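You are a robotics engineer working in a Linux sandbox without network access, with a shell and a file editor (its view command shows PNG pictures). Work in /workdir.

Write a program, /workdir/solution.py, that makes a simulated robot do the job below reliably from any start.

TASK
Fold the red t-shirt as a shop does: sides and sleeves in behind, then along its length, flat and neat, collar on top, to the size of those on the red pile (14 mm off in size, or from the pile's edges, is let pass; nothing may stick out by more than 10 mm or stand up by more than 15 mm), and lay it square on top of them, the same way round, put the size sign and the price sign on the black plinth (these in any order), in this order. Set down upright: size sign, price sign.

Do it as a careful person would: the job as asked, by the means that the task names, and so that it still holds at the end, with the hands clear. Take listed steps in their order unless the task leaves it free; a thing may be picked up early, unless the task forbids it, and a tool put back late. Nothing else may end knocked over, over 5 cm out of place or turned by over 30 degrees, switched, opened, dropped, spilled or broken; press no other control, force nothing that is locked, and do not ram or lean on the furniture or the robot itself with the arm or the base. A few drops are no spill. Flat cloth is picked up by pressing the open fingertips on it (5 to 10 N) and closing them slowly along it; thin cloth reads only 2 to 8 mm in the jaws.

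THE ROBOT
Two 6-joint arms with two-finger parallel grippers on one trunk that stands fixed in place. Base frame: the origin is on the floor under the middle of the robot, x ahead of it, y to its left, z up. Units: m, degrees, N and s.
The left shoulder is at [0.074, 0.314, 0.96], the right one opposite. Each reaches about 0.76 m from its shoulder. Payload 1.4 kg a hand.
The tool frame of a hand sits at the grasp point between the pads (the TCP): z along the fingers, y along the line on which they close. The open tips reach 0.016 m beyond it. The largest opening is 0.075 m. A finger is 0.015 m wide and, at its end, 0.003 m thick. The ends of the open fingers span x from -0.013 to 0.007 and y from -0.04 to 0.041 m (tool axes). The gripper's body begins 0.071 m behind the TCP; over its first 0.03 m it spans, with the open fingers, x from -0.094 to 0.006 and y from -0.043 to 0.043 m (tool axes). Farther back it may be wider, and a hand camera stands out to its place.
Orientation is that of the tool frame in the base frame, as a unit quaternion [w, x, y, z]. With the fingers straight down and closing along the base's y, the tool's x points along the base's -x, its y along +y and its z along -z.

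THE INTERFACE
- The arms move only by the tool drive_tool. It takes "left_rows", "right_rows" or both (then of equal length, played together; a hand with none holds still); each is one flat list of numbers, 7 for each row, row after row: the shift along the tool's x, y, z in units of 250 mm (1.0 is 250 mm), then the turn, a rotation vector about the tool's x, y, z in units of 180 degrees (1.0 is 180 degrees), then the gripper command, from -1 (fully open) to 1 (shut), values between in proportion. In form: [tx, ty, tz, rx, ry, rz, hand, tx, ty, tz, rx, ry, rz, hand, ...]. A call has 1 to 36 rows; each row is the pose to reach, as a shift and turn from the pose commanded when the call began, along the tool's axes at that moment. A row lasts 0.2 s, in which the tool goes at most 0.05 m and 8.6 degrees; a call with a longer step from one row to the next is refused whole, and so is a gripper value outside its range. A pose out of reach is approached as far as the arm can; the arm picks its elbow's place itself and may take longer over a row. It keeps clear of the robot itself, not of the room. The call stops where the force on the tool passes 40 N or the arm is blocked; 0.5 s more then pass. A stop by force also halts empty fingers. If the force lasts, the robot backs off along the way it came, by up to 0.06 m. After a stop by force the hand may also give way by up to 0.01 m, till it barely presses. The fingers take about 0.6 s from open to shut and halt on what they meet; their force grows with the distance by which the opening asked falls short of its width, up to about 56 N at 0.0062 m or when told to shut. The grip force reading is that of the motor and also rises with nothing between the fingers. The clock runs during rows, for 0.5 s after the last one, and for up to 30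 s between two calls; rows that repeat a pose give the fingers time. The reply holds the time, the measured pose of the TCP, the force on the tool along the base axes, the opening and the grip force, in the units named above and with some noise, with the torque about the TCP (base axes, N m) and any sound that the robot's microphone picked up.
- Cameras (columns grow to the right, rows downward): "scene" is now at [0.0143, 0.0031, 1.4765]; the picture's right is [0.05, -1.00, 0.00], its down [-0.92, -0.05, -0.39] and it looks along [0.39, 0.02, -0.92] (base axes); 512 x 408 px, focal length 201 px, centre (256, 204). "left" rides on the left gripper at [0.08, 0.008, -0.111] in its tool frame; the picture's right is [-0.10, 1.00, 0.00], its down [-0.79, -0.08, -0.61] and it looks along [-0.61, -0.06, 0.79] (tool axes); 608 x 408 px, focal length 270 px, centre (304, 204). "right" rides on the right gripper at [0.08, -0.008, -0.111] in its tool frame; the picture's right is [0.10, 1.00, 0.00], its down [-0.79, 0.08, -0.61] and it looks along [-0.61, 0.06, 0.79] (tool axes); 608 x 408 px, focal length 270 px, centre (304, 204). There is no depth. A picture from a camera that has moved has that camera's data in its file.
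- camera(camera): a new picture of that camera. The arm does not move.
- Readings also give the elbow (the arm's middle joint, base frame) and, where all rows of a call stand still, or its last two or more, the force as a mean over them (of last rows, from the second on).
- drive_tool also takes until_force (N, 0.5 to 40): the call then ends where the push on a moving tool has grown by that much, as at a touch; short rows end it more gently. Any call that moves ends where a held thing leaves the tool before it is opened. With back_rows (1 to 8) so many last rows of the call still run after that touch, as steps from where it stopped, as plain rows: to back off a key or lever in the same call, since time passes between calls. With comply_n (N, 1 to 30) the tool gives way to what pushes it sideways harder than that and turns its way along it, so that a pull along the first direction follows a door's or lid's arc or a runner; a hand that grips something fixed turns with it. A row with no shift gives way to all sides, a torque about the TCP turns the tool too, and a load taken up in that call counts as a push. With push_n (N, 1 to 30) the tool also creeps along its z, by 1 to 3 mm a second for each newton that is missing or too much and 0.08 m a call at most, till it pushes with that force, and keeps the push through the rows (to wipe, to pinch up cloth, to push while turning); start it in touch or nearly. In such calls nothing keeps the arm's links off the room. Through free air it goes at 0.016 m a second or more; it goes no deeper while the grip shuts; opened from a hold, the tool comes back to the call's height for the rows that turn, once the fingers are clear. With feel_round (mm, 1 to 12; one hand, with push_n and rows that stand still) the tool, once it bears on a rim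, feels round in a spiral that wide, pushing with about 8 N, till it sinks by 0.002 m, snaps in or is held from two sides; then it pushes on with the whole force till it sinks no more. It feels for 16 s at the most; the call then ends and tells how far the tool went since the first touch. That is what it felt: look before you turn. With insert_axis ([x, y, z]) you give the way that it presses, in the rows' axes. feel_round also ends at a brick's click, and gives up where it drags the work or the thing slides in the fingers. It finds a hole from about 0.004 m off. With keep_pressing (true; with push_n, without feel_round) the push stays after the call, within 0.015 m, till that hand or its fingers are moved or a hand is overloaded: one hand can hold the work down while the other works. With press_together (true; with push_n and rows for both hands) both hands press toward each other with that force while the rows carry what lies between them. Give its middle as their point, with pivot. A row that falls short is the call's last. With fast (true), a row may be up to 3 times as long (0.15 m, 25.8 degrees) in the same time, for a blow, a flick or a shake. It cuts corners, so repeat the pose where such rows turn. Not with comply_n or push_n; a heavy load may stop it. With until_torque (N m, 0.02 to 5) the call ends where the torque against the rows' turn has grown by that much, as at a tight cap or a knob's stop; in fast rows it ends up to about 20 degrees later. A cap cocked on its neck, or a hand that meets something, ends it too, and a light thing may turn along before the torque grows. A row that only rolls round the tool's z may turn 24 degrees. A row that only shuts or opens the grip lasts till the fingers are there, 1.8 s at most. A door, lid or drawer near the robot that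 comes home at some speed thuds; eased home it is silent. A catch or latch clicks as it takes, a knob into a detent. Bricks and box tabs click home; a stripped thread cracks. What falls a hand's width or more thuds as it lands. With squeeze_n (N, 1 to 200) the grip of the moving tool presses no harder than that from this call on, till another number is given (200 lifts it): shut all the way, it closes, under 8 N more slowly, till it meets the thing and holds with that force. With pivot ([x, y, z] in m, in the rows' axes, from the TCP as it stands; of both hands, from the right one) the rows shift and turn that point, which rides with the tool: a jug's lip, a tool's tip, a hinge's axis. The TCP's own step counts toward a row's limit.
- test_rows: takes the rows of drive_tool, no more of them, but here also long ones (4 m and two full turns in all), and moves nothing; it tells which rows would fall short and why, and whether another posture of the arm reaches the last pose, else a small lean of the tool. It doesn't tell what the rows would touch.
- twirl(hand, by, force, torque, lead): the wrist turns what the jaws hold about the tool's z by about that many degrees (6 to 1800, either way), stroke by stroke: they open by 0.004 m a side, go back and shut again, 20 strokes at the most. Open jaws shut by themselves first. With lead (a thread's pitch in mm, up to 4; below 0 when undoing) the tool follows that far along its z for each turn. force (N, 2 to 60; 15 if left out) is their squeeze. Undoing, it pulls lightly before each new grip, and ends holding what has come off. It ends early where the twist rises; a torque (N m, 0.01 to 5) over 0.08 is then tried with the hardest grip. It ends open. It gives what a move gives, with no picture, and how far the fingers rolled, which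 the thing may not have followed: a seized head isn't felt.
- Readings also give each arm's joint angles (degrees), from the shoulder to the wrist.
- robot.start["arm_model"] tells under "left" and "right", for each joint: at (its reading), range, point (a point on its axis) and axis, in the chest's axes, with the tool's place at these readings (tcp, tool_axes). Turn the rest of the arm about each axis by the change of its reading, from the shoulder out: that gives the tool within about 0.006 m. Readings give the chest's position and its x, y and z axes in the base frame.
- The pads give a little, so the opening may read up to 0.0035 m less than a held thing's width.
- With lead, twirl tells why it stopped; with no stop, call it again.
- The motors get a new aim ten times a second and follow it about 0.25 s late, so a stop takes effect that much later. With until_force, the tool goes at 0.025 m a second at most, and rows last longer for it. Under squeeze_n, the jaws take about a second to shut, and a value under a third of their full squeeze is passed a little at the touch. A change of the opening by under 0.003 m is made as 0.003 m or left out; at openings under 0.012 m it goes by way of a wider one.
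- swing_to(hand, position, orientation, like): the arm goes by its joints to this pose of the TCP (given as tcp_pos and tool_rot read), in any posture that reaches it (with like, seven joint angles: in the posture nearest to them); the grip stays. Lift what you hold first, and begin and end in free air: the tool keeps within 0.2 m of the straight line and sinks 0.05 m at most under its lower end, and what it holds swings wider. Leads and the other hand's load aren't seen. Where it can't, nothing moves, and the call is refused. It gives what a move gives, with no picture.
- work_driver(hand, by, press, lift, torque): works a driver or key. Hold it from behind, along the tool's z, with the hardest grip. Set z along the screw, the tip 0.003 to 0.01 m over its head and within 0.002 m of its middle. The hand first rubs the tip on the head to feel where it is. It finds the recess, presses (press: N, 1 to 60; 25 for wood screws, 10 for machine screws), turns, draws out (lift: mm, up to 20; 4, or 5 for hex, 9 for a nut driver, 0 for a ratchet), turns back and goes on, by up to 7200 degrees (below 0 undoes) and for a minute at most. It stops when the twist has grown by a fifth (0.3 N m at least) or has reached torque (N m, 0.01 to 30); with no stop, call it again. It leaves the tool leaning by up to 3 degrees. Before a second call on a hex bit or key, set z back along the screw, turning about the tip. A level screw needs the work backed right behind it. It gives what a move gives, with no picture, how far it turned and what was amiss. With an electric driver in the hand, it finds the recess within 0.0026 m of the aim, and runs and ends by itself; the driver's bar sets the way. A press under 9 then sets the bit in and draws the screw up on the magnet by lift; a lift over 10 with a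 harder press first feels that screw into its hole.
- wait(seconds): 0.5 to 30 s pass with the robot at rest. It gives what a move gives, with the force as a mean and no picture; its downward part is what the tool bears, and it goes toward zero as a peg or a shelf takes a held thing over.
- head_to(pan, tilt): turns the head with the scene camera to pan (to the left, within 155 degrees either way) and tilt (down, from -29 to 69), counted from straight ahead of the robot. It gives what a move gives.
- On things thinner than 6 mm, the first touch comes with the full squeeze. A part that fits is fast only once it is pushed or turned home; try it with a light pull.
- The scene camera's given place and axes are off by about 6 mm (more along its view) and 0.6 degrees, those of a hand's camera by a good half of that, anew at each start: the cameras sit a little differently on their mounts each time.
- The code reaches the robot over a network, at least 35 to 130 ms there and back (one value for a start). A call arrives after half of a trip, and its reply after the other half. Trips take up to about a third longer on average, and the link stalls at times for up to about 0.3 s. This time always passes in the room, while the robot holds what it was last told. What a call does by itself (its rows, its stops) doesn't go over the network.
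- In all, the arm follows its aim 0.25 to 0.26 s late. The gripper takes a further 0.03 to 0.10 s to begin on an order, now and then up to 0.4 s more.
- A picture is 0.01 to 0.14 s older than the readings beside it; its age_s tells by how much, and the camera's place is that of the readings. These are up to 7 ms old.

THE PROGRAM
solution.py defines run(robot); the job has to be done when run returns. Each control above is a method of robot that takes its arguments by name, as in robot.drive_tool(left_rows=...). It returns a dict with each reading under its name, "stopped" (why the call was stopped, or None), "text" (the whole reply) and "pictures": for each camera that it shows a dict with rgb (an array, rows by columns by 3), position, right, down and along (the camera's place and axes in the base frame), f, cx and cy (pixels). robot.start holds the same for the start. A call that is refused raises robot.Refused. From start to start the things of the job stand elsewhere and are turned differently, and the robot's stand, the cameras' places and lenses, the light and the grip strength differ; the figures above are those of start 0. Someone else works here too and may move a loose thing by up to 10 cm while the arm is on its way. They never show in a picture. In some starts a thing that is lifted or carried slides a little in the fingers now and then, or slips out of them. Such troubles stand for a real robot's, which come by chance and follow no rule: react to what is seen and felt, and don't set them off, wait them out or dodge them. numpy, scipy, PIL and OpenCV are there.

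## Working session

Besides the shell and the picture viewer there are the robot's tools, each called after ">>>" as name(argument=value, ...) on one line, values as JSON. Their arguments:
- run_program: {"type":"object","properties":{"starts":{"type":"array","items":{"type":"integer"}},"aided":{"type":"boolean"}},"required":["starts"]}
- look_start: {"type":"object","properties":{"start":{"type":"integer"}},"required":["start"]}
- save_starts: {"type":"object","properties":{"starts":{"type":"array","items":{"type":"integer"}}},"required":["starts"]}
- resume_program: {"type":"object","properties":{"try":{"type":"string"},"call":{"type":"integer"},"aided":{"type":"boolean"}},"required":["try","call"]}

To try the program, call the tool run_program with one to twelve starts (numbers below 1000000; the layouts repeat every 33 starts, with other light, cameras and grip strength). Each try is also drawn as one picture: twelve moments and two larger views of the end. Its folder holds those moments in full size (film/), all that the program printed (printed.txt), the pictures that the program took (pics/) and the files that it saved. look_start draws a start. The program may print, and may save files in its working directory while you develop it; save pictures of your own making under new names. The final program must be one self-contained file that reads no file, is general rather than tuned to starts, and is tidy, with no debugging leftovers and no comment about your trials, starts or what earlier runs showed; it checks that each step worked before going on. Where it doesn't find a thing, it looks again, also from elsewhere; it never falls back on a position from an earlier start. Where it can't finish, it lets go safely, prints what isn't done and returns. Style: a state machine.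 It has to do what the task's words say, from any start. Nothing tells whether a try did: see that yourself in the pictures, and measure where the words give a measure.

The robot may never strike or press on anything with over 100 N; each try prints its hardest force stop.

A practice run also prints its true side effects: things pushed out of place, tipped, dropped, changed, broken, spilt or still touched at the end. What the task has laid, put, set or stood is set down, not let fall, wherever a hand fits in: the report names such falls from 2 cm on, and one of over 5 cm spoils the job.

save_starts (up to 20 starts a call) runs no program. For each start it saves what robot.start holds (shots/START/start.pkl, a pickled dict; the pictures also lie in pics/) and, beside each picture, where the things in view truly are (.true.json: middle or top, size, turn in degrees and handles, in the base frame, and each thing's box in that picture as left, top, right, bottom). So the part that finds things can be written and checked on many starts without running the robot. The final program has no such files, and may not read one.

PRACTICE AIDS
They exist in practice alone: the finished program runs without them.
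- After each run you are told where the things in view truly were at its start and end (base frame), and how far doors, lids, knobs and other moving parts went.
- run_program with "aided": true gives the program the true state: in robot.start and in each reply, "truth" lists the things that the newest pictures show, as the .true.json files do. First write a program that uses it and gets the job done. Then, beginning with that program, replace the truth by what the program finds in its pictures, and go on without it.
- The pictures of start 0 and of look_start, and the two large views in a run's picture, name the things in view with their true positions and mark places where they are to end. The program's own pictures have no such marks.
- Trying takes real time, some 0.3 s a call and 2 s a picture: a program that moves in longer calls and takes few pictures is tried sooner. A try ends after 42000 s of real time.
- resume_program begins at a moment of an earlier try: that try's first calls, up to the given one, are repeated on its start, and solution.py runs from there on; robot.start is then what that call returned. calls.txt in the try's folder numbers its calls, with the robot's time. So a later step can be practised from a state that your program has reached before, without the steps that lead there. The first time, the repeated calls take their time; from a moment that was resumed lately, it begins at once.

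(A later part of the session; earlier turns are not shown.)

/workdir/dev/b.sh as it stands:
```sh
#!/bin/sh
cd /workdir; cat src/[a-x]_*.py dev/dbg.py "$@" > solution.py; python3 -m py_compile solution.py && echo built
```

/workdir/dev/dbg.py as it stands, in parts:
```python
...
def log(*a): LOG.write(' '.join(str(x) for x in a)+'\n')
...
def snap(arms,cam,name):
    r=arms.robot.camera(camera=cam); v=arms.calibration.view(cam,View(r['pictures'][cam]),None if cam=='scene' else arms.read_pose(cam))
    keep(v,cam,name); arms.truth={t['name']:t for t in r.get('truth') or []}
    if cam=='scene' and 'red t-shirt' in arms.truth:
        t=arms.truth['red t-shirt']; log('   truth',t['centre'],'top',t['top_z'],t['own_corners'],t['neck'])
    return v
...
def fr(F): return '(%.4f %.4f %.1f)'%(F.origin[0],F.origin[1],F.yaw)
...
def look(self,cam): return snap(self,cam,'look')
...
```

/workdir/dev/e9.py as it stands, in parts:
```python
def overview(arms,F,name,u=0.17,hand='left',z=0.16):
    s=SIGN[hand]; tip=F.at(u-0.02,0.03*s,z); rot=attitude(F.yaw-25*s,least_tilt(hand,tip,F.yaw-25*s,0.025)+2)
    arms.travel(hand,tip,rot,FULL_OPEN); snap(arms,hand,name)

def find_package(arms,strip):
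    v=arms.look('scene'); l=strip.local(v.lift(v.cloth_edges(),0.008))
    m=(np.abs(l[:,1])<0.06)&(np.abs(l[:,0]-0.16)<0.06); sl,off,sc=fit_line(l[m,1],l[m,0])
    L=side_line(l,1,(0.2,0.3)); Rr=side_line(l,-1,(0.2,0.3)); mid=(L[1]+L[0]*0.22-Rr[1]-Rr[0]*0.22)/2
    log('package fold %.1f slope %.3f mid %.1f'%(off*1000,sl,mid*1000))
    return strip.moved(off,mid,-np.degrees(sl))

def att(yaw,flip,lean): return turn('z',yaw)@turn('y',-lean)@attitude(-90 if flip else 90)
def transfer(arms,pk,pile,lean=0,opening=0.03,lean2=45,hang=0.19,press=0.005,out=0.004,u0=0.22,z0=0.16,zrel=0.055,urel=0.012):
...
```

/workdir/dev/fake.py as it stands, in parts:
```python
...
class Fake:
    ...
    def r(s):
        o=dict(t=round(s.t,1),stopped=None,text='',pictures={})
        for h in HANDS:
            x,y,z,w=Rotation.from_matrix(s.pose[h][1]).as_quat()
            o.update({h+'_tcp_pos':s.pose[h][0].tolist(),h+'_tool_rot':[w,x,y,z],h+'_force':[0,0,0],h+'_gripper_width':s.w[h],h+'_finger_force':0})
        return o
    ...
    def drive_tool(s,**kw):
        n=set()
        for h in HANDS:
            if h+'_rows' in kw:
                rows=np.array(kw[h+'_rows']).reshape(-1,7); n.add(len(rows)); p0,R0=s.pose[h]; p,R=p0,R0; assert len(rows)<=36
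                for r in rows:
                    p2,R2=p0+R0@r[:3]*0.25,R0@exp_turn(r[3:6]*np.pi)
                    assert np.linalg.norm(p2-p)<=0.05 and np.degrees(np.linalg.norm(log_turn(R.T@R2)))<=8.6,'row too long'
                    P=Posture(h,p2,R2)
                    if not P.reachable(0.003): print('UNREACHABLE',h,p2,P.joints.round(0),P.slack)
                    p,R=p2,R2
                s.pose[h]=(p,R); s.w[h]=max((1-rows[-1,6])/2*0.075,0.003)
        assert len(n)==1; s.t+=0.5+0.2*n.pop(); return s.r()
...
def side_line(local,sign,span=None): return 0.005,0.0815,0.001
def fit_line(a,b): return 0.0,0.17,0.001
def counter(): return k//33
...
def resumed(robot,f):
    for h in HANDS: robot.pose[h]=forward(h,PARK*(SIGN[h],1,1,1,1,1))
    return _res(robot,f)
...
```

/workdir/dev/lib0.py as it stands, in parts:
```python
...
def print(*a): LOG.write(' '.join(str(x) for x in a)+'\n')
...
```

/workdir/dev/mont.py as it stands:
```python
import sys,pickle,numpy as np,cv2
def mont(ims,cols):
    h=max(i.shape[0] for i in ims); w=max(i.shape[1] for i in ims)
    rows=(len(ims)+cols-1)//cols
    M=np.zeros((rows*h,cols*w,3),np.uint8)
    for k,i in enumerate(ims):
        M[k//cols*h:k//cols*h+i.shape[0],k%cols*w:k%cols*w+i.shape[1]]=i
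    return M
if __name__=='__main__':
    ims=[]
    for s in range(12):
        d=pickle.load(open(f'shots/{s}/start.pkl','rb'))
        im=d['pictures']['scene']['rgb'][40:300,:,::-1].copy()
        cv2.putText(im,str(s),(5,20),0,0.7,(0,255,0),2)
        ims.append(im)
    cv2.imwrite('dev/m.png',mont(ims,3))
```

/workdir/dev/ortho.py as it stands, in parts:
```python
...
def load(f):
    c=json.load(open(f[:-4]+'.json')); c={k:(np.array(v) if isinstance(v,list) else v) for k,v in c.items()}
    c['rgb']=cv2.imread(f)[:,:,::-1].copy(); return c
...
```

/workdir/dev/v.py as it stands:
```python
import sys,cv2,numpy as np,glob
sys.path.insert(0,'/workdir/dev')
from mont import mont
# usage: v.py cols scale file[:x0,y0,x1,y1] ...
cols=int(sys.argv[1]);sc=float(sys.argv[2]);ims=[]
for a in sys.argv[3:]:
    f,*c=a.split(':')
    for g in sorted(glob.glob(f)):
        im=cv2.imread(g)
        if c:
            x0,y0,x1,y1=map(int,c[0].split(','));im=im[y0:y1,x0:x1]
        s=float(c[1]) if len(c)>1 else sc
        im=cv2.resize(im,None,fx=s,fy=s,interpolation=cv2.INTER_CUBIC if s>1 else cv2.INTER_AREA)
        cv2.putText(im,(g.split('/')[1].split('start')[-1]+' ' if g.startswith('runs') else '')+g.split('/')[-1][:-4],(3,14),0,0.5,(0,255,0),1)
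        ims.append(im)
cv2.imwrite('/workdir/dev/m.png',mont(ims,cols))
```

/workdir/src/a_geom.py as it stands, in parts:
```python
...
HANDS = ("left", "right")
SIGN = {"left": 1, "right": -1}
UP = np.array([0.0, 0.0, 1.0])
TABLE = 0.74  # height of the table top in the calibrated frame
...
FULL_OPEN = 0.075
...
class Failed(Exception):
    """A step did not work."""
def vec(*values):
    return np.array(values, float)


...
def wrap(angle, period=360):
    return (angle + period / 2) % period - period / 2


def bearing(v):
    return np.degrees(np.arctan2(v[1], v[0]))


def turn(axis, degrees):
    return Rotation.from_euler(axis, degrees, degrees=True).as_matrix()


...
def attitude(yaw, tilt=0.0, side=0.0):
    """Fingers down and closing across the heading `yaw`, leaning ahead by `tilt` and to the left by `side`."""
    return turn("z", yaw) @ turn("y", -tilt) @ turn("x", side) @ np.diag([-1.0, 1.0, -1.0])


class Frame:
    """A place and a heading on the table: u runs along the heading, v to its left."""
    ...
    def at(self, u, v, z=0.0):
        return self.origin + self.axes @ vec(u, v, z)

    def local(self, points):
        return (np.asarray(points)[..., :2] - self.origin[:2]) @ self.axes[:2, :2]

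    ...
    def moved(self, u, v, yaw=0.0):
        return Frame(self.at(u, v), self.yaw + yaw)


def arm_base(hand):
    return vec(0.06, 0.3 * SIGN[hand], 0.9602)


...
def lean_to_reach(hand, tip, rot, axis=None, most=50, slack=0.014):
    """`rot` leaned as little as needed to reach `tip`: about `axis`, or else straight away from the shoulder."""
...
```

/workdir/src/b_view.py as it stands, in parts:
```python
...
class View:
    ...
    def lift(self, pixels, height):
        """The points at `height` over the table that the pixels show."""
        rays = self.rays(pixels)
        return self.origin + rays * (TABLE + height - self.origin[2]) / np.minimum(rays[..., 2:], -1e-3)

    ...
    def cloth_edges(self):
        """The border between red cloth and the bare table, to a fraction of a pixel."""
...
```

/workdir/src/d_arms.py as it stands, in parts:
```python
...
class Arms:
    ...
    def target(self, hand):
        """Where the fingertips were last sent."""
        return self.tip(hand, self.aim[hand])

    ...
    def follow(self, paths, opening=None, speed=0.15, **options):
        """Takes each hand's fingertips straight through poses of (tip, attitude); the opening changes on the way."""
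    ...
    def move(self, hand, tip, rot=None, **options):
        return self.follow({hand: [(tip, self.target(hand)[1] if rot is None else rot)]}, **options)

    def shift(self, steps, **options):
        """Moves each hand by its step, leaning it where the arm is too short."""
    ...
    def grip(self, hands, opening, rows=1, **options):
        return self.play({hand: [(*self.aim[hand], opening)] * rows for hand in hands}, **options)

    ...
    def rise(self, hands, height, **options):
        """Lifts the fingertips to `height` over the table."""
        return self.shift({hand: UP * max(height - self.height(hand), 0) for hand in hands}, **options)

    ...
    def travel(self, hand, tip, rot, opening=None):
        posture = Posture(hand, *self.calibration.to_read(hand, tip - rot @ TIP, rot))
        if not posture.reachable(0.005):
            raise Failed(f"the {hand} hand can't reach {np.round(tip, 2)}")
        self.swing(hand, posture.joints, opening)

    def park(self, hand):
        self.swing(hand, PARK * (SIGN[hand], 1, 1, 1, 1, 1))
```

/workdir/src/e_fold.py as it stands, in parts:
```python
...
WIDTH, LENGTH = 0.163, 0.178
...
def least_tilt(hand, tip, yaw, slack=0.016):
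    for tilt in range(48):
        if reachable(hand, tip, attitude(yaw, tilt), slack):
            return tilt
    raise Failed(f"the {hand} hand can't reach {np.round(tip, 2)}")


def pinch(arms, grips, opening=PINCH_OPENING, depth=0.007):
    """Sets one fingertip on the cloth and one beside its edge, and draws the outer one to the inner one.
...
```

```bash
cd /workdir; sed -i "s|if not P.reachable(0.003): print|if P.slack<0.003 or np.any(np.abs(P.joints)>(145,116,172,88,80,117)): print|" dev/fake.py; python3 -c "
import pickle; d=pickle.load(open('shots/31/start.pkl','rb')); print([j['range'] for j in d['arm_model']['right']['joints']] if 'joints' in d['arm_model']['right'] else d['arm_model']['right'])"
```

```text
{'at': [46.86, 22.64, 0.0, 83.59, 73.71, 89.77, 46.69], 'range': [[-148.0, 173.0], [-88.0, 118.0], [0.0, 0.0], [2.0, 175.0], [-88.0, 88.0], [2.0, 178.0], [-118.0, 118.0]], 'point': [[0.06, -0.3, -0.0409], [0.0737, -0.2854, 0.0], [0.0737, -0.2854, 0.0], [0.1432, -0.2112, 0.2436], [0.3155, -0.0273, 0.2328], [0.3426, 0.0015, 0.1588], [0.3155, -0.0272, 0.1235]], 'axis': [[0.0, 0.0, 1.0], [-0.7297, 0.6838, 0.0], [0.0, 0.0, 0.0], [-0.7297, 0.6838, 0.0], [-0.7297, 0.6838, 0.0], [-0.6838, -0.7297, -0.0011], [-0.0022, 0.0036, -1.0]], 'slides': [False, False, False, False, False, False, False], 'tcp': [0.2712, -0.0268, -0.0074], 'tool_axes': [[-1.0, -0.003, 0.0022], [-0.003, 1.0, 0.0036], [-0.0022, 0.0036, -1.0]]}
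```

>>> resume_program(try="013_start229", call=93, aided=true)

```text
start 229: the program ran to its end; ended at 212 s after 26 calls; force stops 0; side effects: none; picture: runs/014_start229/film.png
truly, at the start (base frame, m): red t-shirt middle [0.51, 0.028, 0.742], its own corners (two of the hem, then the upper outer ends) [[0.32, -0.097, 0.742], [0.335, 0.172, 0.745], [0.609, 0.232, 0.743], [0.586, -0.186, 0.743]], the middle of its top edge [0.67, 0.019, 0.742], 100% lying open; size sign middle [0.4, 0.465, 0.761], turned -28.0 degrees; black plinth top [0.365, -0.34, 0.755], turned -90.0 degrees; price sign middle [0.527, 0.283, 0.761], turned 75.0 degrees; folded red t-shirt middle [0.522, -0.304, 0.77], turned -96.0 degrees; folded red t-shirt middle [0.518, -0.306, 0.75], turned -99.0 degrees
truly, at the end (base frame, m): red t-shirt middle [0.531, -0.305, 0.799], its own corners (two of the hem, then the upper outer ends) [[0.598, -0.214, 0.752], [0.539, -0.338, 0.79], [0.596, -0.303, 0.785], [0.591, -0.324, 0.781]], the middle of its top edge [0.607, -0.301, 0.782], 27% lying open; black plinth top [0.365, -0.34, 0.755], turned -90.0 degrees; price sign middle [0.527, 0.283, 0.761], turned 75.0 degrees; folded red t-shirt middle [0.518, -0.306, 0.75], turned -99.0 degrees; folded red t-shirt middle [0.522, -0.304, 0.77], turned -96.0 degrees
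```

>>> resume_program(try="013_start229", call=93, aided=true)

```text
start 229: the program ran to its end; ended at 212 s after 26 calls; force stops 0; side effects: none; picture: runs/015_start229/film.png
truly, at the start (base frame, m): red t-shirt middle [0.51, 0.028, 0.742], its own corners (two of the hem, then the upper outer ends) [[0.32, -0.097, 0.742], [0.335, 0.172, 0.745], [0.609, 0.232, 0.743], [0.586, -0.186, 0.743]], the middle of its top edge [0.67, 0.019, 0.742], 100% lying open; size sign middle [0.4, 0.465, 0.761], turned -28.0 degrees; black plinth top [0.365, -0.34, 0.755], turned -90.0 degrees; price sign middle [0.527, 0.283, 0.761], turned 75.0 degrees; folded red t-shirt middle [0.522, -0.304, 0.77], turned -96.0 degrees; folded red t-shirt middle [0.518, -0.306, 0.75], turned -99.0 degrees
truly, at the end (base frame, m): red t-shirt middle [0.542, -0.307, 0.799], its own corners (two of the hem, then the upper outer ends) [[0.623, -0.301, 0.767], [0.615, -0.363, 0.779], [0.608, -0.313, 0.796], [0.596, -0.329, 0.789]], the middle of its top edge [0.61, -0.32, 0.797], 24% lying open; black plinth top [0.365, -0.34, 0.755], turned -90.0 degrees; price sign middle [0.527, 0.283, 0.761], turned 75.0 degrees; folded red t-shirt middle [0.518, -0.306, 0.75], turned -99.0 degrees; folded red t-shirt middle [0.522, -0.304, 0.77], turned -96.0 degrees
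```

```bash
cd /workdir; cat dev/counter; ls runs | tail -3
```

```text
2013_start97
014_start229
015_start229
```

```bash
cd /workdir; R=runs/01; python3 dev/v.py 4 0.75 ${R}{4,5}_start229/v*_{grip_r,over_l,lay_l,laid_l,laid_r,free_l,onpile_r}.png ${R}{4,5}_start229/v*_over_s.png:250,140,400,240:3;  grep -v "pic" ${R}4_start229/log.txt | cut -c1-170; tail -3 ${R}5_start229/log.txt | cut -c1-170
```

```text
   truth [0.433, 0.036, 0.753] top 0.774 [[0.516, 0.0, 0.748], [0.508, 0.064, 0.747], [0.469, 0.028, 0.748], [0.465, 0.056, 0.75]] [0.526, 0.029, 0.742]
package fold 180.0 slope -0.044 mid -2.0
TR {'lean': 0, 'opening': 0.03, 'lean2': 45, 'hang': 0.19, 'press': 0.005, 'out': 0.004, 'u0': 0.22, 'z0': 0.16, 'zrel': 0.055, 'urel': 0.012}
  #3 t=170.5 r n=27 tip=[370.7  41.   50.5] d=[-0.  2.  0.] z=[ 0.  0. -1.] F=[-4.9, -7.2, -0.2] w=30.2 gf=0.1 wall=398   
  #4 t=171.7 r n=3 tip=[379.5  39.9   9. ] d=[-1.  1.  1.] z=[ 0.  0. -1.] F=[-1.3, -0.9, 1.1] w=30.2 gf=0.1 wall=402   
  #5 t=172.8 r n=3 tip=[379.   39.5   3.1] d=[-2.  0.  8.] z=[ 0.  0. -1.] F=[2.9, 6.1, 11.4] w=30.0 gf=0.0 wall=411   
  #6 t=175.2 r n=9 tip=[391.5  37.5   3.3] d=[-4. -1.  8.] z=[-0.01 -0.01 -1.  ] F=[0.8, 3.8, 11.3] w=3.6 gf=22.1 wall=432   
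  #9 t=188.5 r n=60 tip=[ 660.9 -319.8  230.3] d=[-1.  0.  0.] z=[ 0.51 -0.06 -0.86] F=[6.4, 0.1, 2.8] w=3.4 gf=21.6 wall=514   
  #10 t=194.2 l n=25 tip=[498.4 -59.6  91.8] d=[-2.  0.  2.] z=[ 0.3  -0.64 -0.71] F=[-1.2, 1.5, 0.6] w=30.0 gf=0.0 wall=539   
   truth [0.659, -0.318, 0.884] top 0.984 [[0.652, -0.251, 0.807], [0.581, -0.339, 0.809], [0.662, -0.298, 0.825], [0.645, -0.321, 0.826]] [0.662, -0.3, 0.805]
  #13 t=196.6 r n=8 tip=[ 592.5 -311.   129.5] d=[-0.  1. -0.] z=[ 0.7  -0.08 -0.71] F=[5.7, -0.8, -1.1] w=3.4 gf=20.9 wall=555   
  #15 t=199.0 r n=9 tip=[ 456.1 -298.8   54.6] d=[ 1. -2. -0.] z=[ 0.7  -0.08 -0.71] F=[2.4, 1.3, -1.8] w=3.4 gf=21.0 wall=576   
   truth [0.53, -0.305, 0.8] top 0.839 [[0.598, -0.213, 0.754], [0.539, -0.338, 0.791], [0.596, -0.303, 0.785], [0.591, -0.324, 0.781]] [0.607, -0.301, 0.782]
  #19 t=200.5 r n=2 tip=[ 455.1 -298.3   54.9] d=[-0. -2. -0.] z=[ 0.7  -0.08 -0.71] F=[-0.5, -0.3, -1.4] w=30.4 gf=0.1 wall=587   
  #20 t=201.8 r n=4 tip=[ 421.3 -293.4   67.4] d=[ 0. -1.  0.] z=[ 0.71 -0.08 -0.7 ] F=[2.4, -0.1, -3.5] w=30.4 gf=0.1 wall=593   
  #21 t=203.0 r n=3 tip=[ 420.7 -294.7  139.4] d=[-0. -2. -0.] z=[ 0.7  -0.08 -0.71] F=[0.1, 0.5, -3.3] w=30.4 gf=0.0 wall=593   
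  #23 t=207.8 r n=20 tip=[ 558.2 -337.8  170.5] d=[-0.  1.  1.] z=[ 0.34  0.11 -0.93] F=[-6.8, 0.7, -2.1] w=75.0 gf=0.0 wall=597   
  #25 t=211.6 r n=16 tip=[ 194.1 -578.2  231.6] d=[ 1. -0. -1.] z=[ 0.04 -0.05 -1.  ] F=[1.2, -1.9, 1.0] w=75.0 gf=0.1 wall=600   
   truth [0.531, -0.305, 0.799] top 0.837 [[0.598, -0.214, 0.752], [0.539, -0.338, 0.79], [0.596, -0.303, 0.785], [0.591, -0.324, 0.781]] [0.607, -0.301, 0.782]
  #25 t=211.8 r n=16 tip=[ 194.5 -579.1  231.6] d=[ 2. -1. -1.] z=[ 0.04 -0.05 -1.  ] F=[1.3, -2.9, 0.7] w=74.8 gf=0.0 wall=239   
  pic v11_final_s
   truth [0.542, -0.307, 0.799] top 0.831 [[0.623, -0.301, 0.767], [0.615, -0.363, 0.779], [0.608, -0.313, 0.796], [0.596, -0.329, 0.789]] [0.61, -0.32, 0.797]
```

View /workdir/dev/m.png

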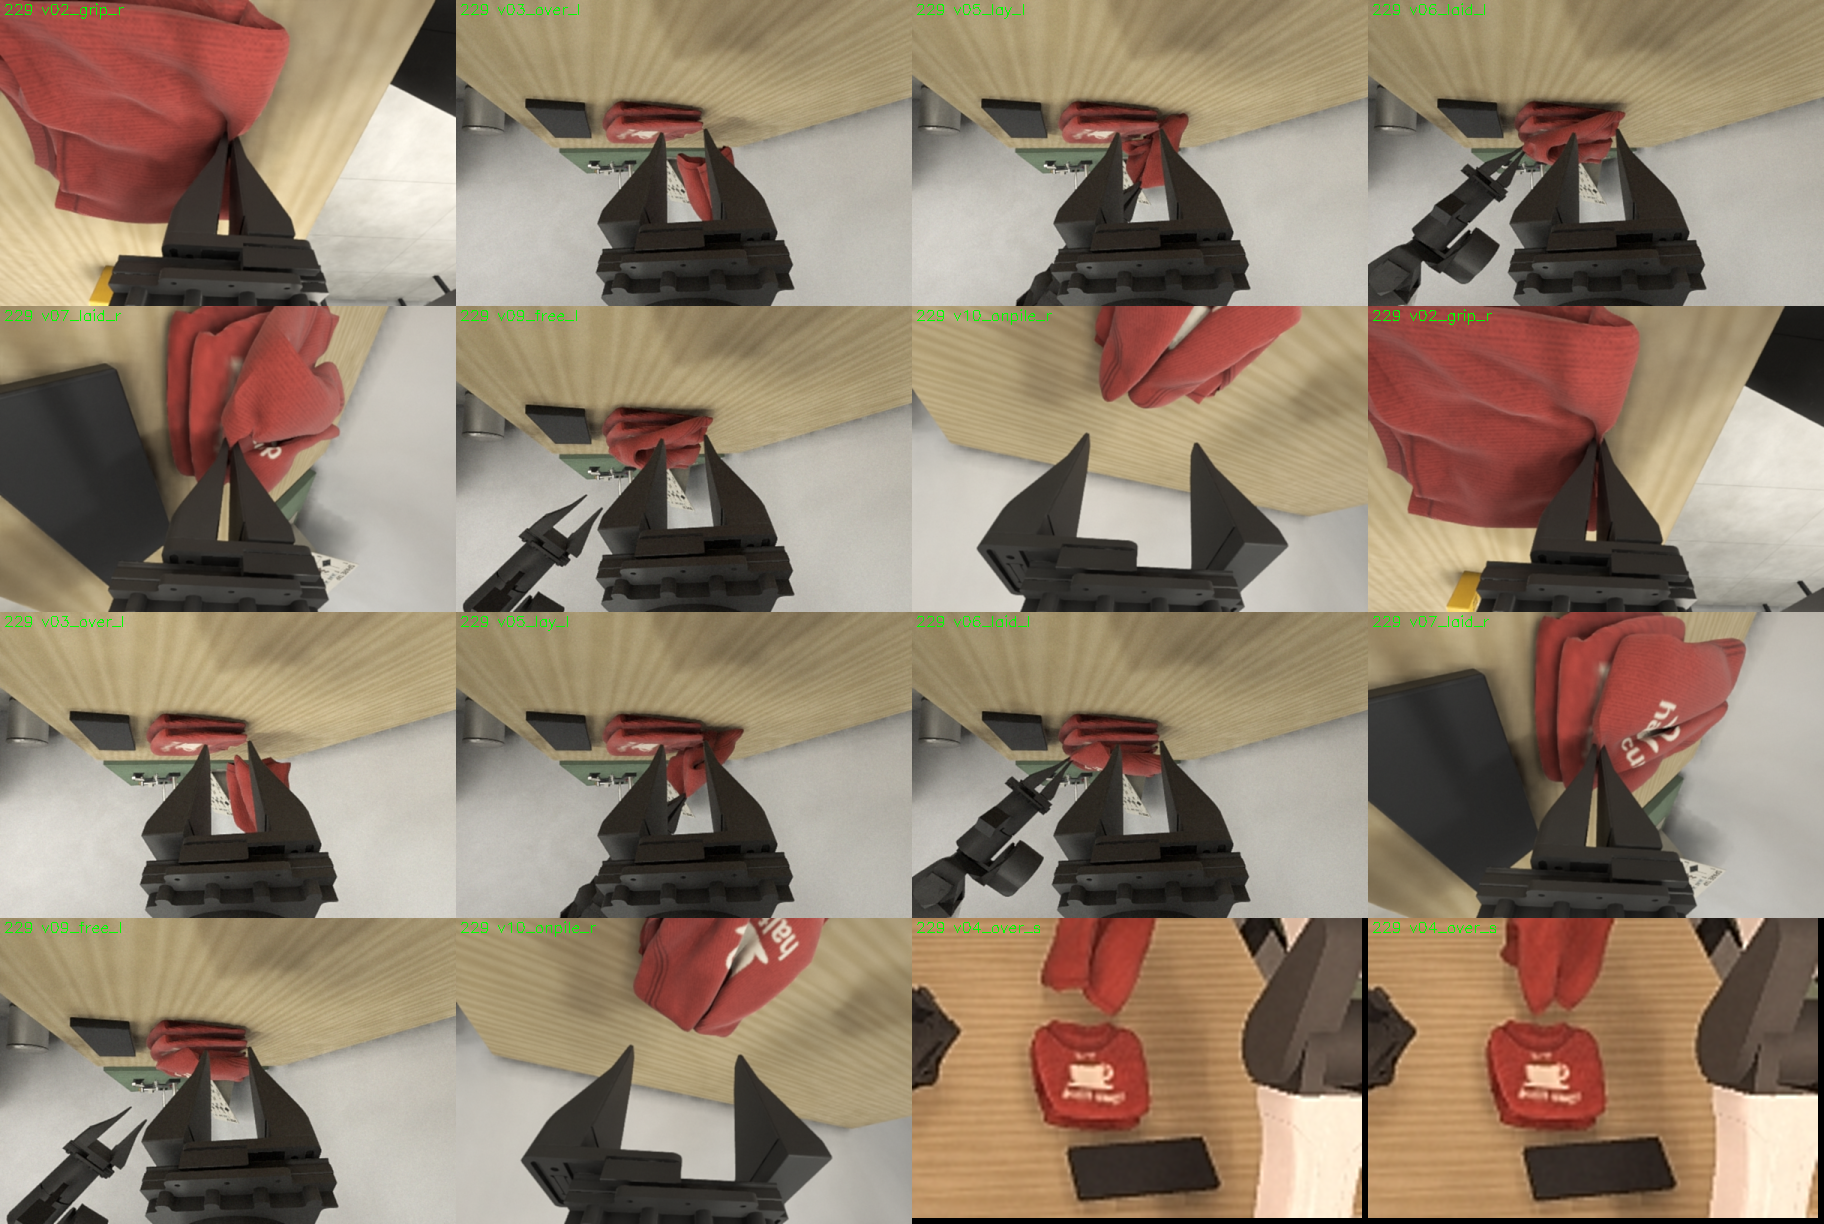

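```bash
cd /workdir; python3 - <<'E'
s=open('dev/e9.py').read()
head=s[:s.index('def att(')]
head=head.replace("tip=F.at(u-0.02,0.03*s,z); rot=attitude(F.yaw-25*s,least_tilt(hand,tip,F.yaw-25*s,0.025)+2)","c=F.at(u,0,z); yaw=bearing(c-arm_base(hand)); tip=c+turn('z',yaw)[:,0]*0.04; rot=attitude(yaw,least_tilt(hand,tip,yaw,0.025)+2)")
open('dev/h9.py','w').write(head)
E
cat > dev/e10.py <<'E'
def spin(arms,hand,centre,goal,yaw0,dyaw,height=0.008,opening=0.075):
    rot=attitude(yaw0)
    arms.travel(hand,centre+0.06*UP,lean_to_reach(hand,centre+0.06*UP,rot,slack=0.02),opening)
    arms.move(hand,centre+0.03*UP,rot,speed=0.08); arms.move(hand,centre+height*UP,rot,speed=0.04)
    path=[(centre+(goal-centre)*s+height*UP,attitude(yaw0+dyaw*s)) for s in np.linspace(0,1,31)[1:]]
    path=[(t,lean_to_reach(hand,t,r)) for t,r in path]
    arms.follow({hand:path[:15]}); snap(arms,'scene','half'); arms.follow({hand:path[15:]})
    arms.rise([hand],0.08)

def flip(arms,pk,near,vg=0.058,tilt=33,opening=0.03,hang=0.19,top=0.0,spread=0.006):
    """pk: origin at the middle of the fold edge, heading into the package. near: the same for where it is to lie"""
    log('FLIP',{k:v for k,v in locals().items() if isinstance(v,(float,int,str,tuple))})
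    inward=pk.axes[:,0]; yaw=wrap(pk.yaw+180)
    rots={h:attitude(yaw-90*SIGN[h],tilt) for h in HANDS}
    grips={h:(pk.at(0,-vg*SIGN[h]),inward,lean_to_reach(h,pk.at(0,-vg*SIGN[h],0.05),rots[h],slack=0.02)) for h in HANDS}
    if not pinch(arms,grips,opening): raise Failed('fold pinch')
    snap(arms,'right','grip')
    g={h:pk.local(arms.tip(h)[0]) for h in HANDS}; log(' g',g); u0=np.mean([g[h][0] for h in HANDS]); half=(g['right'][1]-g['left'][1])/2+spread
    def poses(F,u,z,yaw):
        out={}
        for h in HANDS:
            t=F.at(u,0,z)+turn('z',yaw)[:,1]*half*SIGN[h]; out[h]=(t,lean_to_reach(h,t,attitude(yaw-90*SIGN[h],tilt),slack=0.016))
        return out
    def go(pp,speed): arms.follow({h:[p[h] for p in pp] for h in HANDS},speed=speed)
    go([poses(pk,u0+0.08*(1-np.cos(a)),hang*np.sin(a),yaw) for a in np.linspace(0,np.pi/2,7)[1:]],0.1)
    snap(arms,'scene','hang'); snap(arms,'right','hang')
    go([poses(near,0.2,top+hang,near.yaw)],0.1)
    go([poses(near,u,top+z,near.yaw) for u,z in ((0.18,0.15),(0.12,0.115),(0.07,0.07),(0.035,0.035),(0.012,0.018))],0.1)
    snap(arms,'right','laid')
    arms.grip(HANDS,0.03,2)
    arms.shift({h:-0.03*near.axes[:,0]+0.01*UP for h in HANDS},speed=0.05); arms.rise(HANDS,top+0.1)
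    for h in HANDS: arms.park(h)

def push(arms,pile,dist):
    h='right'; t=pile.at(0,-WIDTH/2-0.025,0.006); r=attitude(pile.yaw+90); r=lean_to_reach(h,t+0.07*UP,r,r[:,1],slack=0.02) if False else lean_to_reach(h,t+0.07*UP,r,slack=0.02)
    arms.travel(h,t+0.07*UP,r,FULL_OPEN); arms.move(h,t,r,speed=0.08)
    for _ in range(2): arms.move(h,arms.target(h)[0]+pile.axes[:,1]*(dist+0.02)/2,r,speed=0.05)
    snap(arms,h,'push')
    arms.shift({h:-0.02*pile.axes[:,1]}); arms.rise([h],0.1); arms.park(h); snap(arms,'scene','pushed')

def run(robot):
    k=counter()
    arms=resumed(robot,'013_start229')
    try:
        pile=Frame((0.5321,-0.3053),-6.4)
        pk=find_package(arms,Frame((0.3426,0.0433),-4.0).moved(-0.1525,0))
        c=pk.at(0.08,0); goal=vec(0.43,0.06,TABLE)
        spin(arms,'left',c,goal,-125,180-pk.yaw)
        overview(arms,Frame(goal,0),'spun',0); arms.park('left'); snap(arms,'scene','spun')
        push(arms,pile,0.06)
        pk=Frame(goal,180).moved(-0.08,0)
        v=arms.look('scene'); l=pk.local(v.lift(v.cloth_edges(),0.012))
        m=(np.abs(l[:,1])<0.055)&(np.abs(l[:,0])<0.04); sl,off,sc=fit_line(l[m,1],l[m,0])
        L=side_line(l,1,(0.02,0.12)); Rr=side_line(l,-1,(0.02,0.12)); mid=(L[1]+L[0]*0.04-Rr[1]-Rr[0]*0.04)/2
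        pk=pk.moved(off,mid,-np.degrees(sl)); log('pk',fr(pk),sl,off,mid)
        near=Frame((0.33,0.0),0)
        flip(arms,pk,near)
        snap(arms,'scene','final'); overview(arms,near,'final',0.09)
        tip=vec(0.40,0.19,TABLE+0.10); arms.travel('left',tip,attitude(-90,40)); snap(arms,'left','side')
    except Exception as e:
        import traceback; log(traceback.format_exc())
E
dev/b.sh dev/h9.py dev/e10.py; sed -i 's/^def fit_line(a,b): return 0.0,0.17,0.001/def fit_line(a,b): return 0.0,(0.17 if NS[0]<2 or NS[0]>12 else 0),0.001/' dev/fake.py; python3 dev/fake.py 31 6
```

```text
built
  pic v12_final_s
  #42 t=89.8 l n=23 tip=[450.7 -25.6 160. ] d=[ 0.  0. -0.] z=[ 0.28 -0.23 -0.93] F=[0, 0, 0] w=75.0 gf=0 wall=1   
  pic v13_final_l
  #44 t=92.5 l n=11 tip=[400. 190. 100.] d=[-0.  0. -0.] z=[-0.   -0.64 -0.77] F=[0, 0, 0] w=75.0 gf=0 wall=1   
  pic v14_side_l
```

>>> resume_program(try="013_start229", call=93, aided=true)

```text
start 229: the program ran to its end; ended at 267 s after 51 calls; force stops 0; side effects: tee pile was pushed out of place; picture: runs/016_start229/film.png
truly, at the start (base frame, m): red t-shirt middle [0.51, 0.028, 0.742], its own corners (two of the hem, then the upper outer ends) [[0.32, -0.097, 0.742], [0.335, 0.172, 0.745], [0.609, 0.232, 0.743], [0.586, -0.186, 0.743]], the middle of its top edge [0.67, 0.019, 0.742], 100% lying open; size sign middle [0.4, 0.465, 0.761], turned -28.0 degrees; black plinth top [0.365, -0.34, 0.755], turned -90.0 degrees; price sign middle [0.527, 0.283, 0.761], turned 75.0 degrees; folded red t-shirt middle [0.522, -0.304, 0.77], turned -96.0 degrees; folded red t-shirt middle [0.518, -0.306, 0.75], turned -99.0 degrees
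truly, at the end (base frame, m): red t-shirt middle [0.402, -0.015, 0.753], its own corners (two of the hem, then the upper outer ends) [[0.451, 0.085, 0.752], [0.423, -0.078, 0.741], [0.471, -0.021, 0.742], [0.463, -0.017, 0.741]], the middle of its top edge [0.506, -0.009, 0.742], 36% lying open; size sign middle [0.4, 0.465, 0.761], turned -28.0 degrees; black plinth top [0.365, -0.34, 0.755], turned -90.0 degrees
```

```bash
cd /workdir; R=runs/016_start229; grep -v "pic" $R/log.txt | cut -c1-170; python3 dev/v.py 4 0.75 $R/v*_{spun_l,push_r,grip_r,hang_r,laid_r,final_l,side_l}.png $R/v*_{half,spun,pushed,hang,final}_s.png:190,160,370,280:2.5
```

```text
   truth [0.433, 0.036, 0.753] top 0.774 [[0.516, 0.0, 0.748], [0.508, 0.064, 0.747], [0.469, 0.028, 0.748], [0.465, 0.056, 0.75]] [0.526, 0.029, 0.742]
package fold 180.1 slope -0.055 mid -2.1
  #3 t=171.7 l n=33 tip=[450.2  37.5  61.5] d=[ 0. -1.  1.] z=[ 0.  0. -1.] F=[4.3, -3.1, 0.5] w=74.6 gf=0.1 wall=8   
  #4 t=172.7 l n=2 tip=[449.8  38.6  30.8] d=[-0.  0.  1.] z=[ 0.  0. -1.] F=[0.1, 1.2, 1.0] w=74.6 gf=0.1 wall=9   
  #5 t=174.0 l n=3 tip=[449.4  37.6  10.8] d=[-1. -1.  3.] z=[ 0.  0. -1.] F=[0.2, 0.0, 1.9] w=74.6 gf=0.0 wall=15   
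  #6 t=177.6 l n=15 tip=[438.6  49.4   8.9] d=[-1.  0.  1.] z=[-0.  0. -1.] F=[8.6, -5.6, -0.7] w=74.6 gf=0.0 wall=46   
   truth [0.434, 0.042, 0.752] top 0.778 [[0.492, 0.108, 0.752], [0.431, 0.121, 0.747], [0.452, 0.072, 0.743], [0.424, 0.077, 0.748]] [0.47, 0.127, 0.742]
  #8 t=181.3 l n=15 tip=[428.9  58.4   8.6] d=[-1. -2.  1.] z=[-0.   -0.01 -1.  ] F=[-4.5, 2.7, 2.7] w=74.6 gf=0.1 wall=82   
  #9 t=182.5 l n=3 tip=[428.1  59.2  78.6] d=[-2. -1. -1.] z=[-0.   -0.01 -1.  ] F=[-3.8, 2.1, -1.0] w=74.6 gf=0.0 wall=90   
  #10 t=186.4 l n=16 tip=[463.4  38.9 160.8] d=[-0.  1.  1.] z=[ 0.23 -0.15 -0.96] F=[9.0, -5.2, 2.3] w=74.6 gf=0.1 wall=93   
  #12 t=191.1 l n=20 tip=[193.4 591.  233.8] d=[-1. -0.  0.] z=[ 0.04  0.11 -0.99] F=[2.8, 4.8, 2.0] w=74.6 gf=0.0 wall=96   
   truth [0.424, 0.064, 0.753] top 0.777 [[0.359, 0.127, 0.75], [0.345, 0.064, 0.747], [0.394, 0.084, 0.746], [0.389, 0.056, 0.75]] [0.34, 0.105, 0.742]
  #14 t=197.3 r n=27 tip=[ 519.9 -410.5   75.9] d=[-0.  1. -0.] z=[-0.  0. -1.] F=[-8.1, 0.3, -0.5] w=74.6 gf=0.0 wall=100   
  #15 t=198.9 r n=5 tip=[ 520.8 -418.2    9.7] d=[ 1. -7.  4.] z=[ 0.   -0.03 -1.  ] F=[5.6, -3.4, 4.7] w=74.4 gf=0.0 wall=102   
  #16 t=200.3 r n=4 tip=[ 528.2 -380.6   11.4] d=[ 4. -8.  5.] z=[ 0.01 -0.04 -1.  ] F=[1.7, -2.7, 5.6] w=74.6 gf=0.1 wall=104   
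  #17 t=201.7 r n=4 tip=[ 533.4 -339.9   11.7] d=[ 4. -8.  6.] z=[ 0.01 -0.03 -1.  ] F=[-5.3, -3.0, 5.6] w=74.6 gf=0.1 wall=106   
  #19 t=202.6 r n=1 tip=[ 529.7 -352.7    7. ] d=[ 3. -1.  1.] z=[ 0.   -0.01 -1.  ] F=[-0.2, 0.9, 1.7] w=74.6 gf=0.0 wall=108   
  #20 t=204.0 r n=4 tip=[ 526.6 -351.2   97.5] d=[-0.  0. -1.] z=[-0.01 -0.   -1.  ] F=[-3.8, -0.4, -2.5] w=74.6 gf=0.0 wall=110   
  #21 t=210.1 r n=27 tip=[ 194.3 -577.9  231.7] d=[ 1.  0. -1.] z=[ 0.04 -0.05 -1.  ] F=[2.3, -3.5, 1.6] w=74.6 gf=0.0 wall=114   
   truth [0.424, 0.064, 0.753] top 0.777 [[0.359, 0.127, 0.75], [0.345, 0.064, 0.747], [0.394, 0.084, 0.746], [0.389, 0.056, 0.75]] [0.34, 0.105, 0.742]
   truth [0.424, 0.064, 0.753] top 0.777 [[0.359, 0.127, 0.75], [0.345, 0.064, 0.747], [0.394, 0.084, 0.746], [0.389, 0.056, 0.75]] [0.34, 0.105, 0.742]
pk (0.5182 0.0492 156.4) 0.4127144141423308 -0.008171549409807008 0.010779386251096918
FLIP {'vg': 0.058, 'tilt': 33, 'opening': 0.03, 'hang': 0.19, 'top': 0.0, 'spread': 0.006}
  #24 t=217.4 l n=32 tip=[531.1 107.8  51.6] d=[-0.  1.  2.] z=[-0.14 -0.53 -0.84] F=[-5.3, 1.1, 0.0] w=29.8 gf=0.1 wall=119   
  #25 t=223.1 r n=25 tip=[484.5   0.8  51.2] d=[-0.  0.  1.] z=[ 0.22  0.5  -0.84] F=[3.4, 2.2, -0.2] w=30.2 gf=0.1 wall=122   
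  #26 t=224.3 l n=3 tip=[531.5 106.8  10.7] d=[-0.  0.  3.] z=[-0.14 -0.53 -0.84] F=[1.4, 0.4, 0.9] w=29.8 gf=0.1 wall=127   
  #26 t=224.3 r n=3 tip=[484.4  -0.3   9.7] d=[-0. -1.  2.] z=[ 0.22  0.5  -0.84] F=[-1.7, 1.2, 3.7] w=30.4 gf=0.1 wall=127   
  #27 t=225.6 l n=3 tip=[531.4 106.    1.5] d=[-0. -1.  8.] z=[-0.14 -0.53 -0.83] F=[2.4, 1.1, 8.9] w=29.8 gf=0.1 wall=140   
  #27 t=225.6 r n=3 tip=[489.5   8.4   4.8] d=[ 5.  7. 11.] z=[ 0.23  0.53 -0.81] F=[-5.2, -4.6, 14.0] w=30.4 gf=0.7 wall=140   
  #31 t=230.6 l n=6 tip=[524.4 109.7   0.4] d=[ 6. -3.  7.] z=[-0.12 -0.55 -0.83] F=[4.9, 0.0, 6.1] w=1.6 gf=53.9 wall=203   NOTOK
  #31 t=230.6 r n=6 tip=[487.3  16.4   5.9] d=[15.  9. 12.] z=[ 0.27  0.54 -0.8 ] F=[2.0, -1.5, 10.7] w=5.8 gf=6.3 wall=203   NOTOK
 g {'left': array([ 0.0185, -0.0579]), 'right': array([0.0151, 0.0424])}
  #36 t=236.3 l n=15 tip=[502.2 116.2 112.2] d=[ 51. -23. -76.] z=[-0.23 -0.49 -0.84] F=[3.9, -1.3, 0.9] w=1.6 gf=54.1 wall=270  ['left hand out of reach, approached as f
  #36 t=236.3 r n=15 tip=[452.1  10.8 120.6] d=[ 46. -25. -69.] z=[ 0.17  0.46 -0.87] F=[1.0, -1.0, -1.8] w=2.2 gf=54.4 wall=270  ['left hand out of reach, approached as 
   truth [0.438, 0.059, 0.795] top 0.87 [[0.407, 0.116, 0.746], [0.382, 0.051, 0.746], [0.432, 0.069, 0.754], [0.42, 0.046, 0.761]] [0.385, 0.095, 0.742]
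  #39 t=238.6 l n=7 tip=[529.6  56.8 192.6] d=[-0.  1.  3.] z=[ 0.06 -0.57 -0.82] F=[-10.7, 3.6, -2.7] w=1.6 gf=54.1 wall=302   
  #39 t=238.6 r n=7 tip=[527.8 -56.1 191.5] d=[-2.  0.  2.] z=[ 0.05  0.56 -0.82] F=[-6.5, -2.2, -2.0] w=2.2 gf=54.3 wall=302   
  #40 t=242.4 l n=16 tip=[342.6  55.9  19.3] d=[ 0. -0.  1.] z=[ 0.01 -0.55 -0.84] F=[3.2, -0.8, -1.0] w=1.6 gf=54.4 wall=326   
  #40 t=242.4 r n=16 tip=[341.5 -56.9  21.9] d=[-1. -1.  4.] z=[ 0.    0.54 -0.84] F=[5.9, 2.6, -2.8] w=2.2 gf=54.4 wall=326   
  #42 t=243.7 l n=2 tip=[342.4  56.4  19.4] d=[0. 0. 1.] z=[ 0.   -0.54 -0.84] F=[-1.6, 1.4, 0.6] w=29.6 gf=0.0 wall=333   
  #42 t=243.7 r n=2 tip=[339.  -57.9  21.3] d=[-3. -2.  3.] z=[-0.    0.54 -0.84] F=[1.7, 0.4, -1.0] w=30.2 gf=0.1 wall=333   
  #43 t=245.1 l n=4 tip=[311.8  55.2  28.6] d=[-0. -1.  1.] z=[ 0.   -0.54 -0.84] F=[5.5, -0.6, -2.2] w=29.6 gf=0.1 wall=341   
  #43 t=245.1 r n=4 tip=[310.6 -57.1  30.5] d=[-1. -1.  3.] z=[-0.01  0.54 -0.84] F=[3.5, 1.5, -1.2] w=30.2 gf=0.1 wall=341   
  #44 t=246.4 l n=3 tip=[312.1  56.4  97.8] d=[ 0.  0. -2.] z=[ 0.   -0.54 -0.84] F=[-0.2, -0.1, -3.8] w=29.6 gf=0.0 wall=343   
  #44 t=246.4 r n=3 tip=[311.  -55.4  98.8] d=[-1.  1.  1.] z=[-0.01  0.54 -0.84] F=[-1.6, -2.8, -1.8] w=30.2 gf=0.0 wall=343   
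  #45 t=252.7 l n=28 tip=[192.4 590.5 234.2] d=[-2. -1.  0.] z=[ 0.04  0.11 -0.99] F=[-1.9, -5.0, -3.0] w=29.6 gf=0.0 wall=346   
  #46 t=259.0 r n=28 tip=[ 190.5 -576.1  238.7] d=[-2.  2.  6.] z=[ 0.05 -0.06 -1.  ] F=[-0.6, 5.1, -2.5] w=30.2 gf=0.1 wall=350   
   truth [0.402, -0.015, 0.753] top 0.774 [[0.451, 0.085, 0.752], [0.423, -0.078, 0.741], [0.471, -0.021, 0.742], [0.463, -0.017, 0.741]] [0.506, -0.009, 0.742]
  #48 t=264.3 l n=23 tip=[452.2 -25.7 162.4] d=[ 1. -0.  2.] z=[ 0.28 -0.23 -0.93] F=[0.4, -0.1, 2.0] w=74.8 gf=0.1 wall=353   
  #50 t=267.2 l n=11 tip=[398.7 189.5 102.5] d=[-1. -1.  2.] z=[ 0.01 -0.64 -0.77] F=[2.9, 0.1, 0.3] w=74.8 gf=0.1 wall=355   
```

View /workdir/dev/m.png

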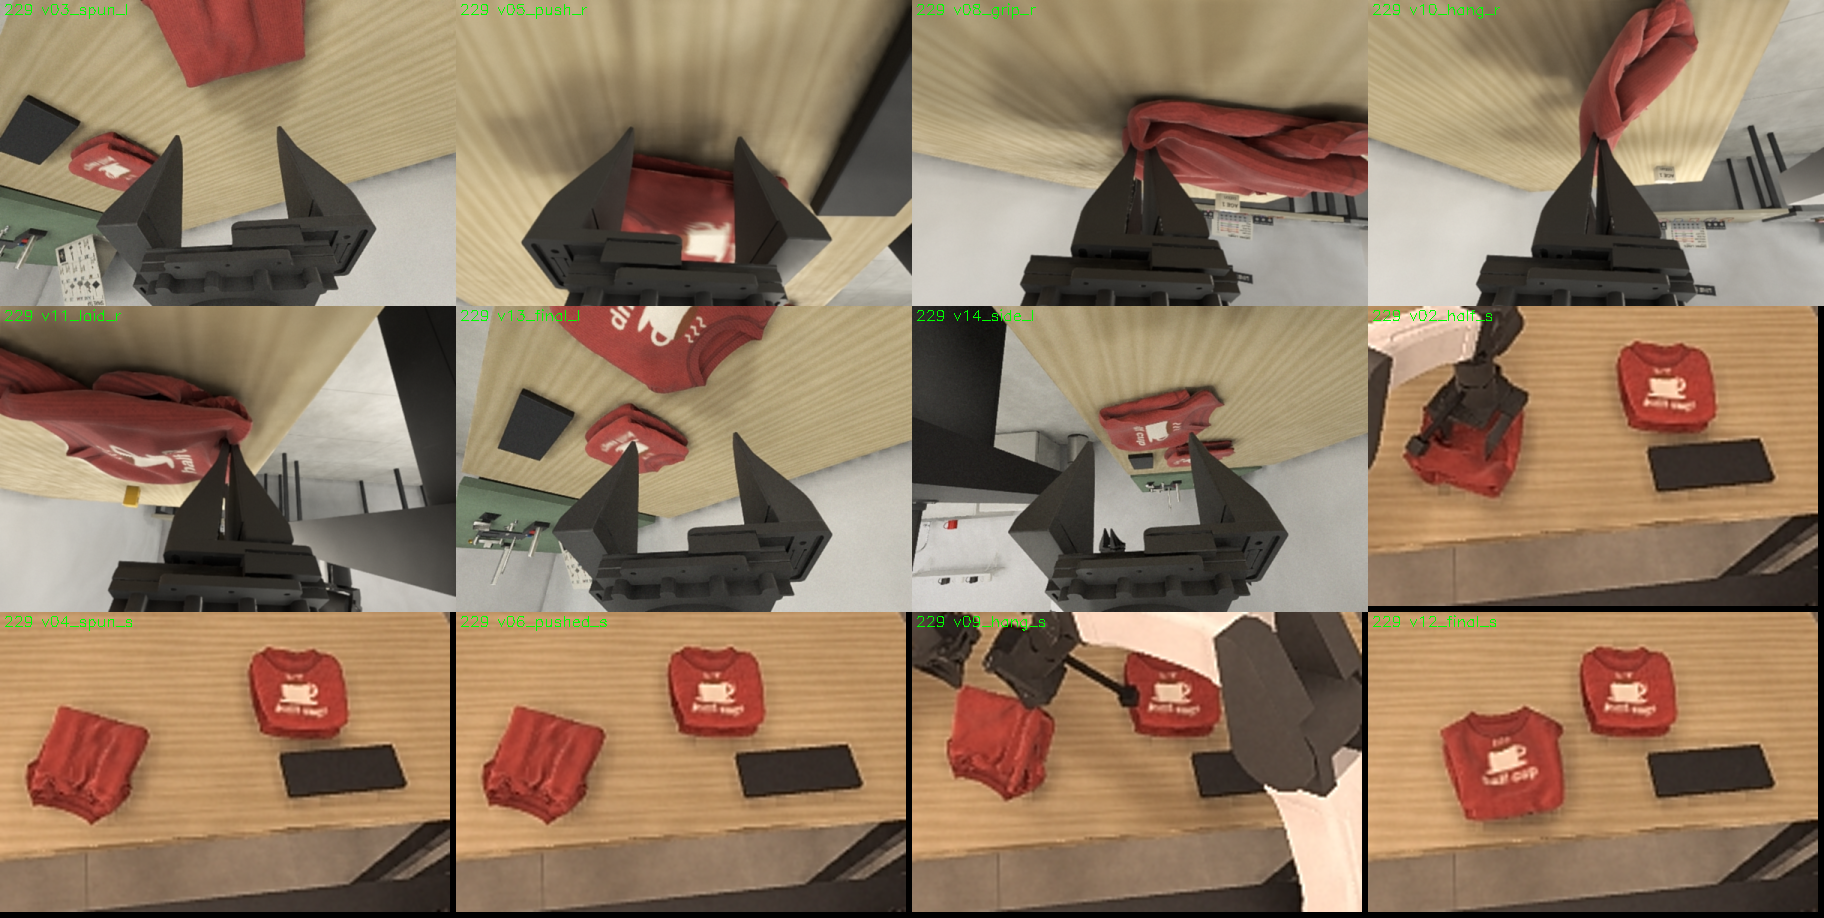

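```bash
cd /workdir; R=runs/016_start229; python3 dev/v.py 3 1 $R/v*_side_l.png:220,80,440,230:2.8 $R/v*_hang_r.png:250,0,470,200:2.1 $R/v*_laid_r.png:0,30,400,260:1.5 $R/v*_final_s.png:200,190,350,280:4 $R/v*_spun_s.png:200,190,350,280:4 $R/film/11*.png:150,100,450,330:1.8
```

```text
(no output)
```

View /workdir/dev/m.png

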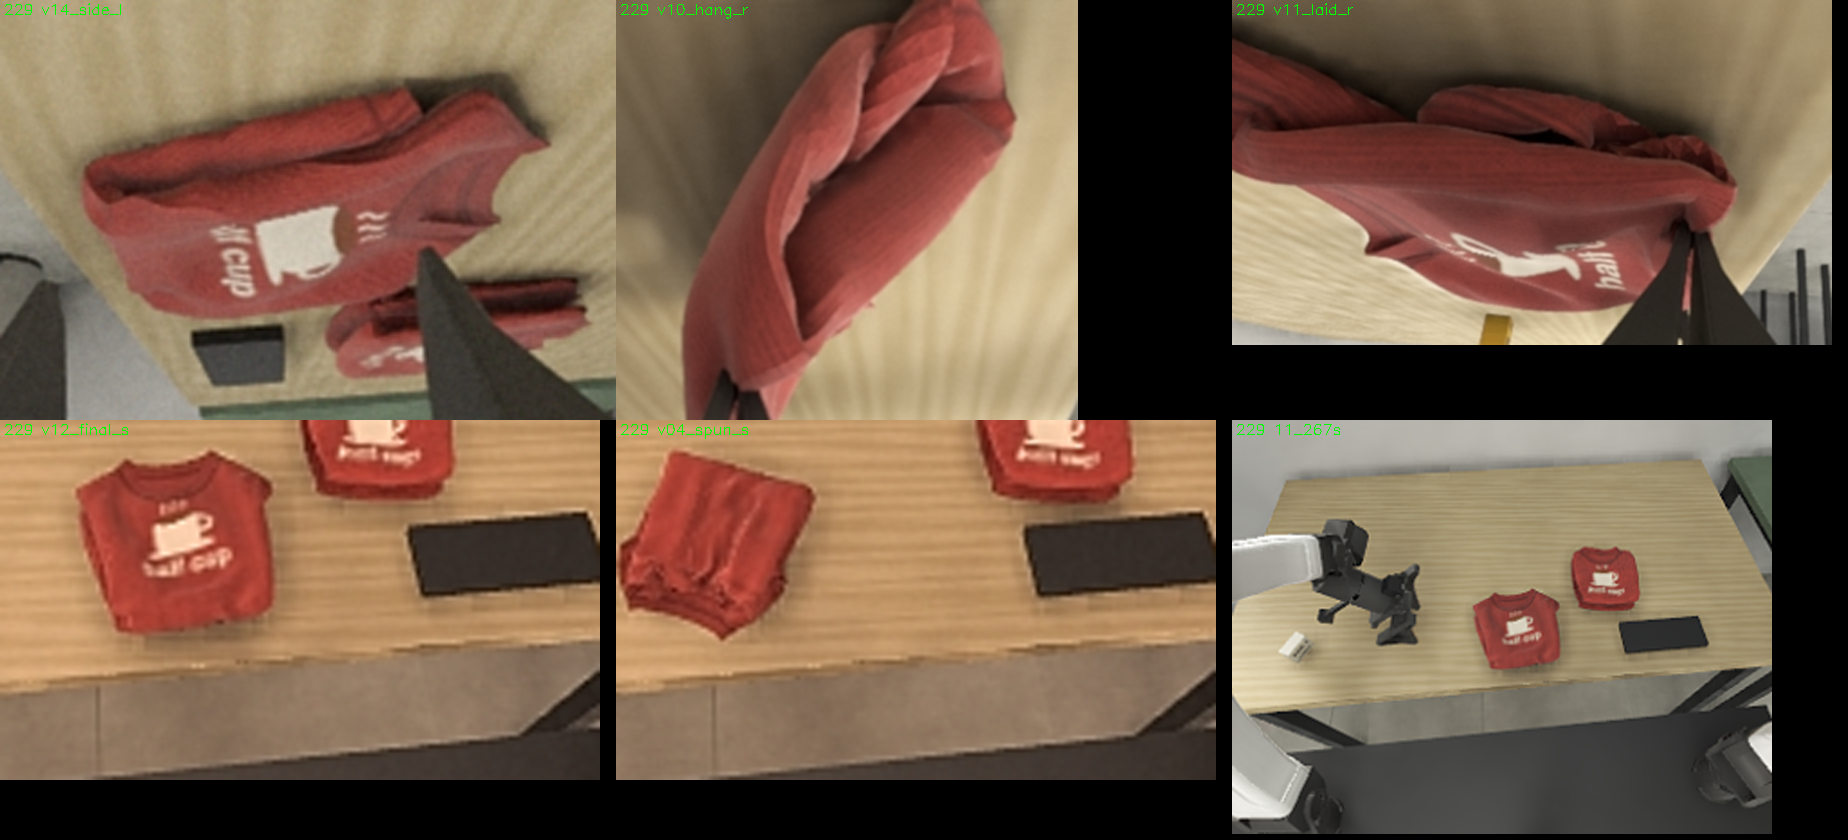

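```bash
cd /workdir; python3 dev/ortho.py 3 0.40,0.66,-0.44,-0.18,0.772,0.0005 runs/013_start{31,64,97}/v01_pile_r.png runs/013_start{31,64,97}/v02_look_s.png; grep -h "^pile" runs/013_start{31,64,97}/log.txt
```

```text
pile (0.5286 -0.3065 -6.8)
pile (0.5287 -0.3074 -6.8)
pile (0.5284 -0.3077 -6.9)
```

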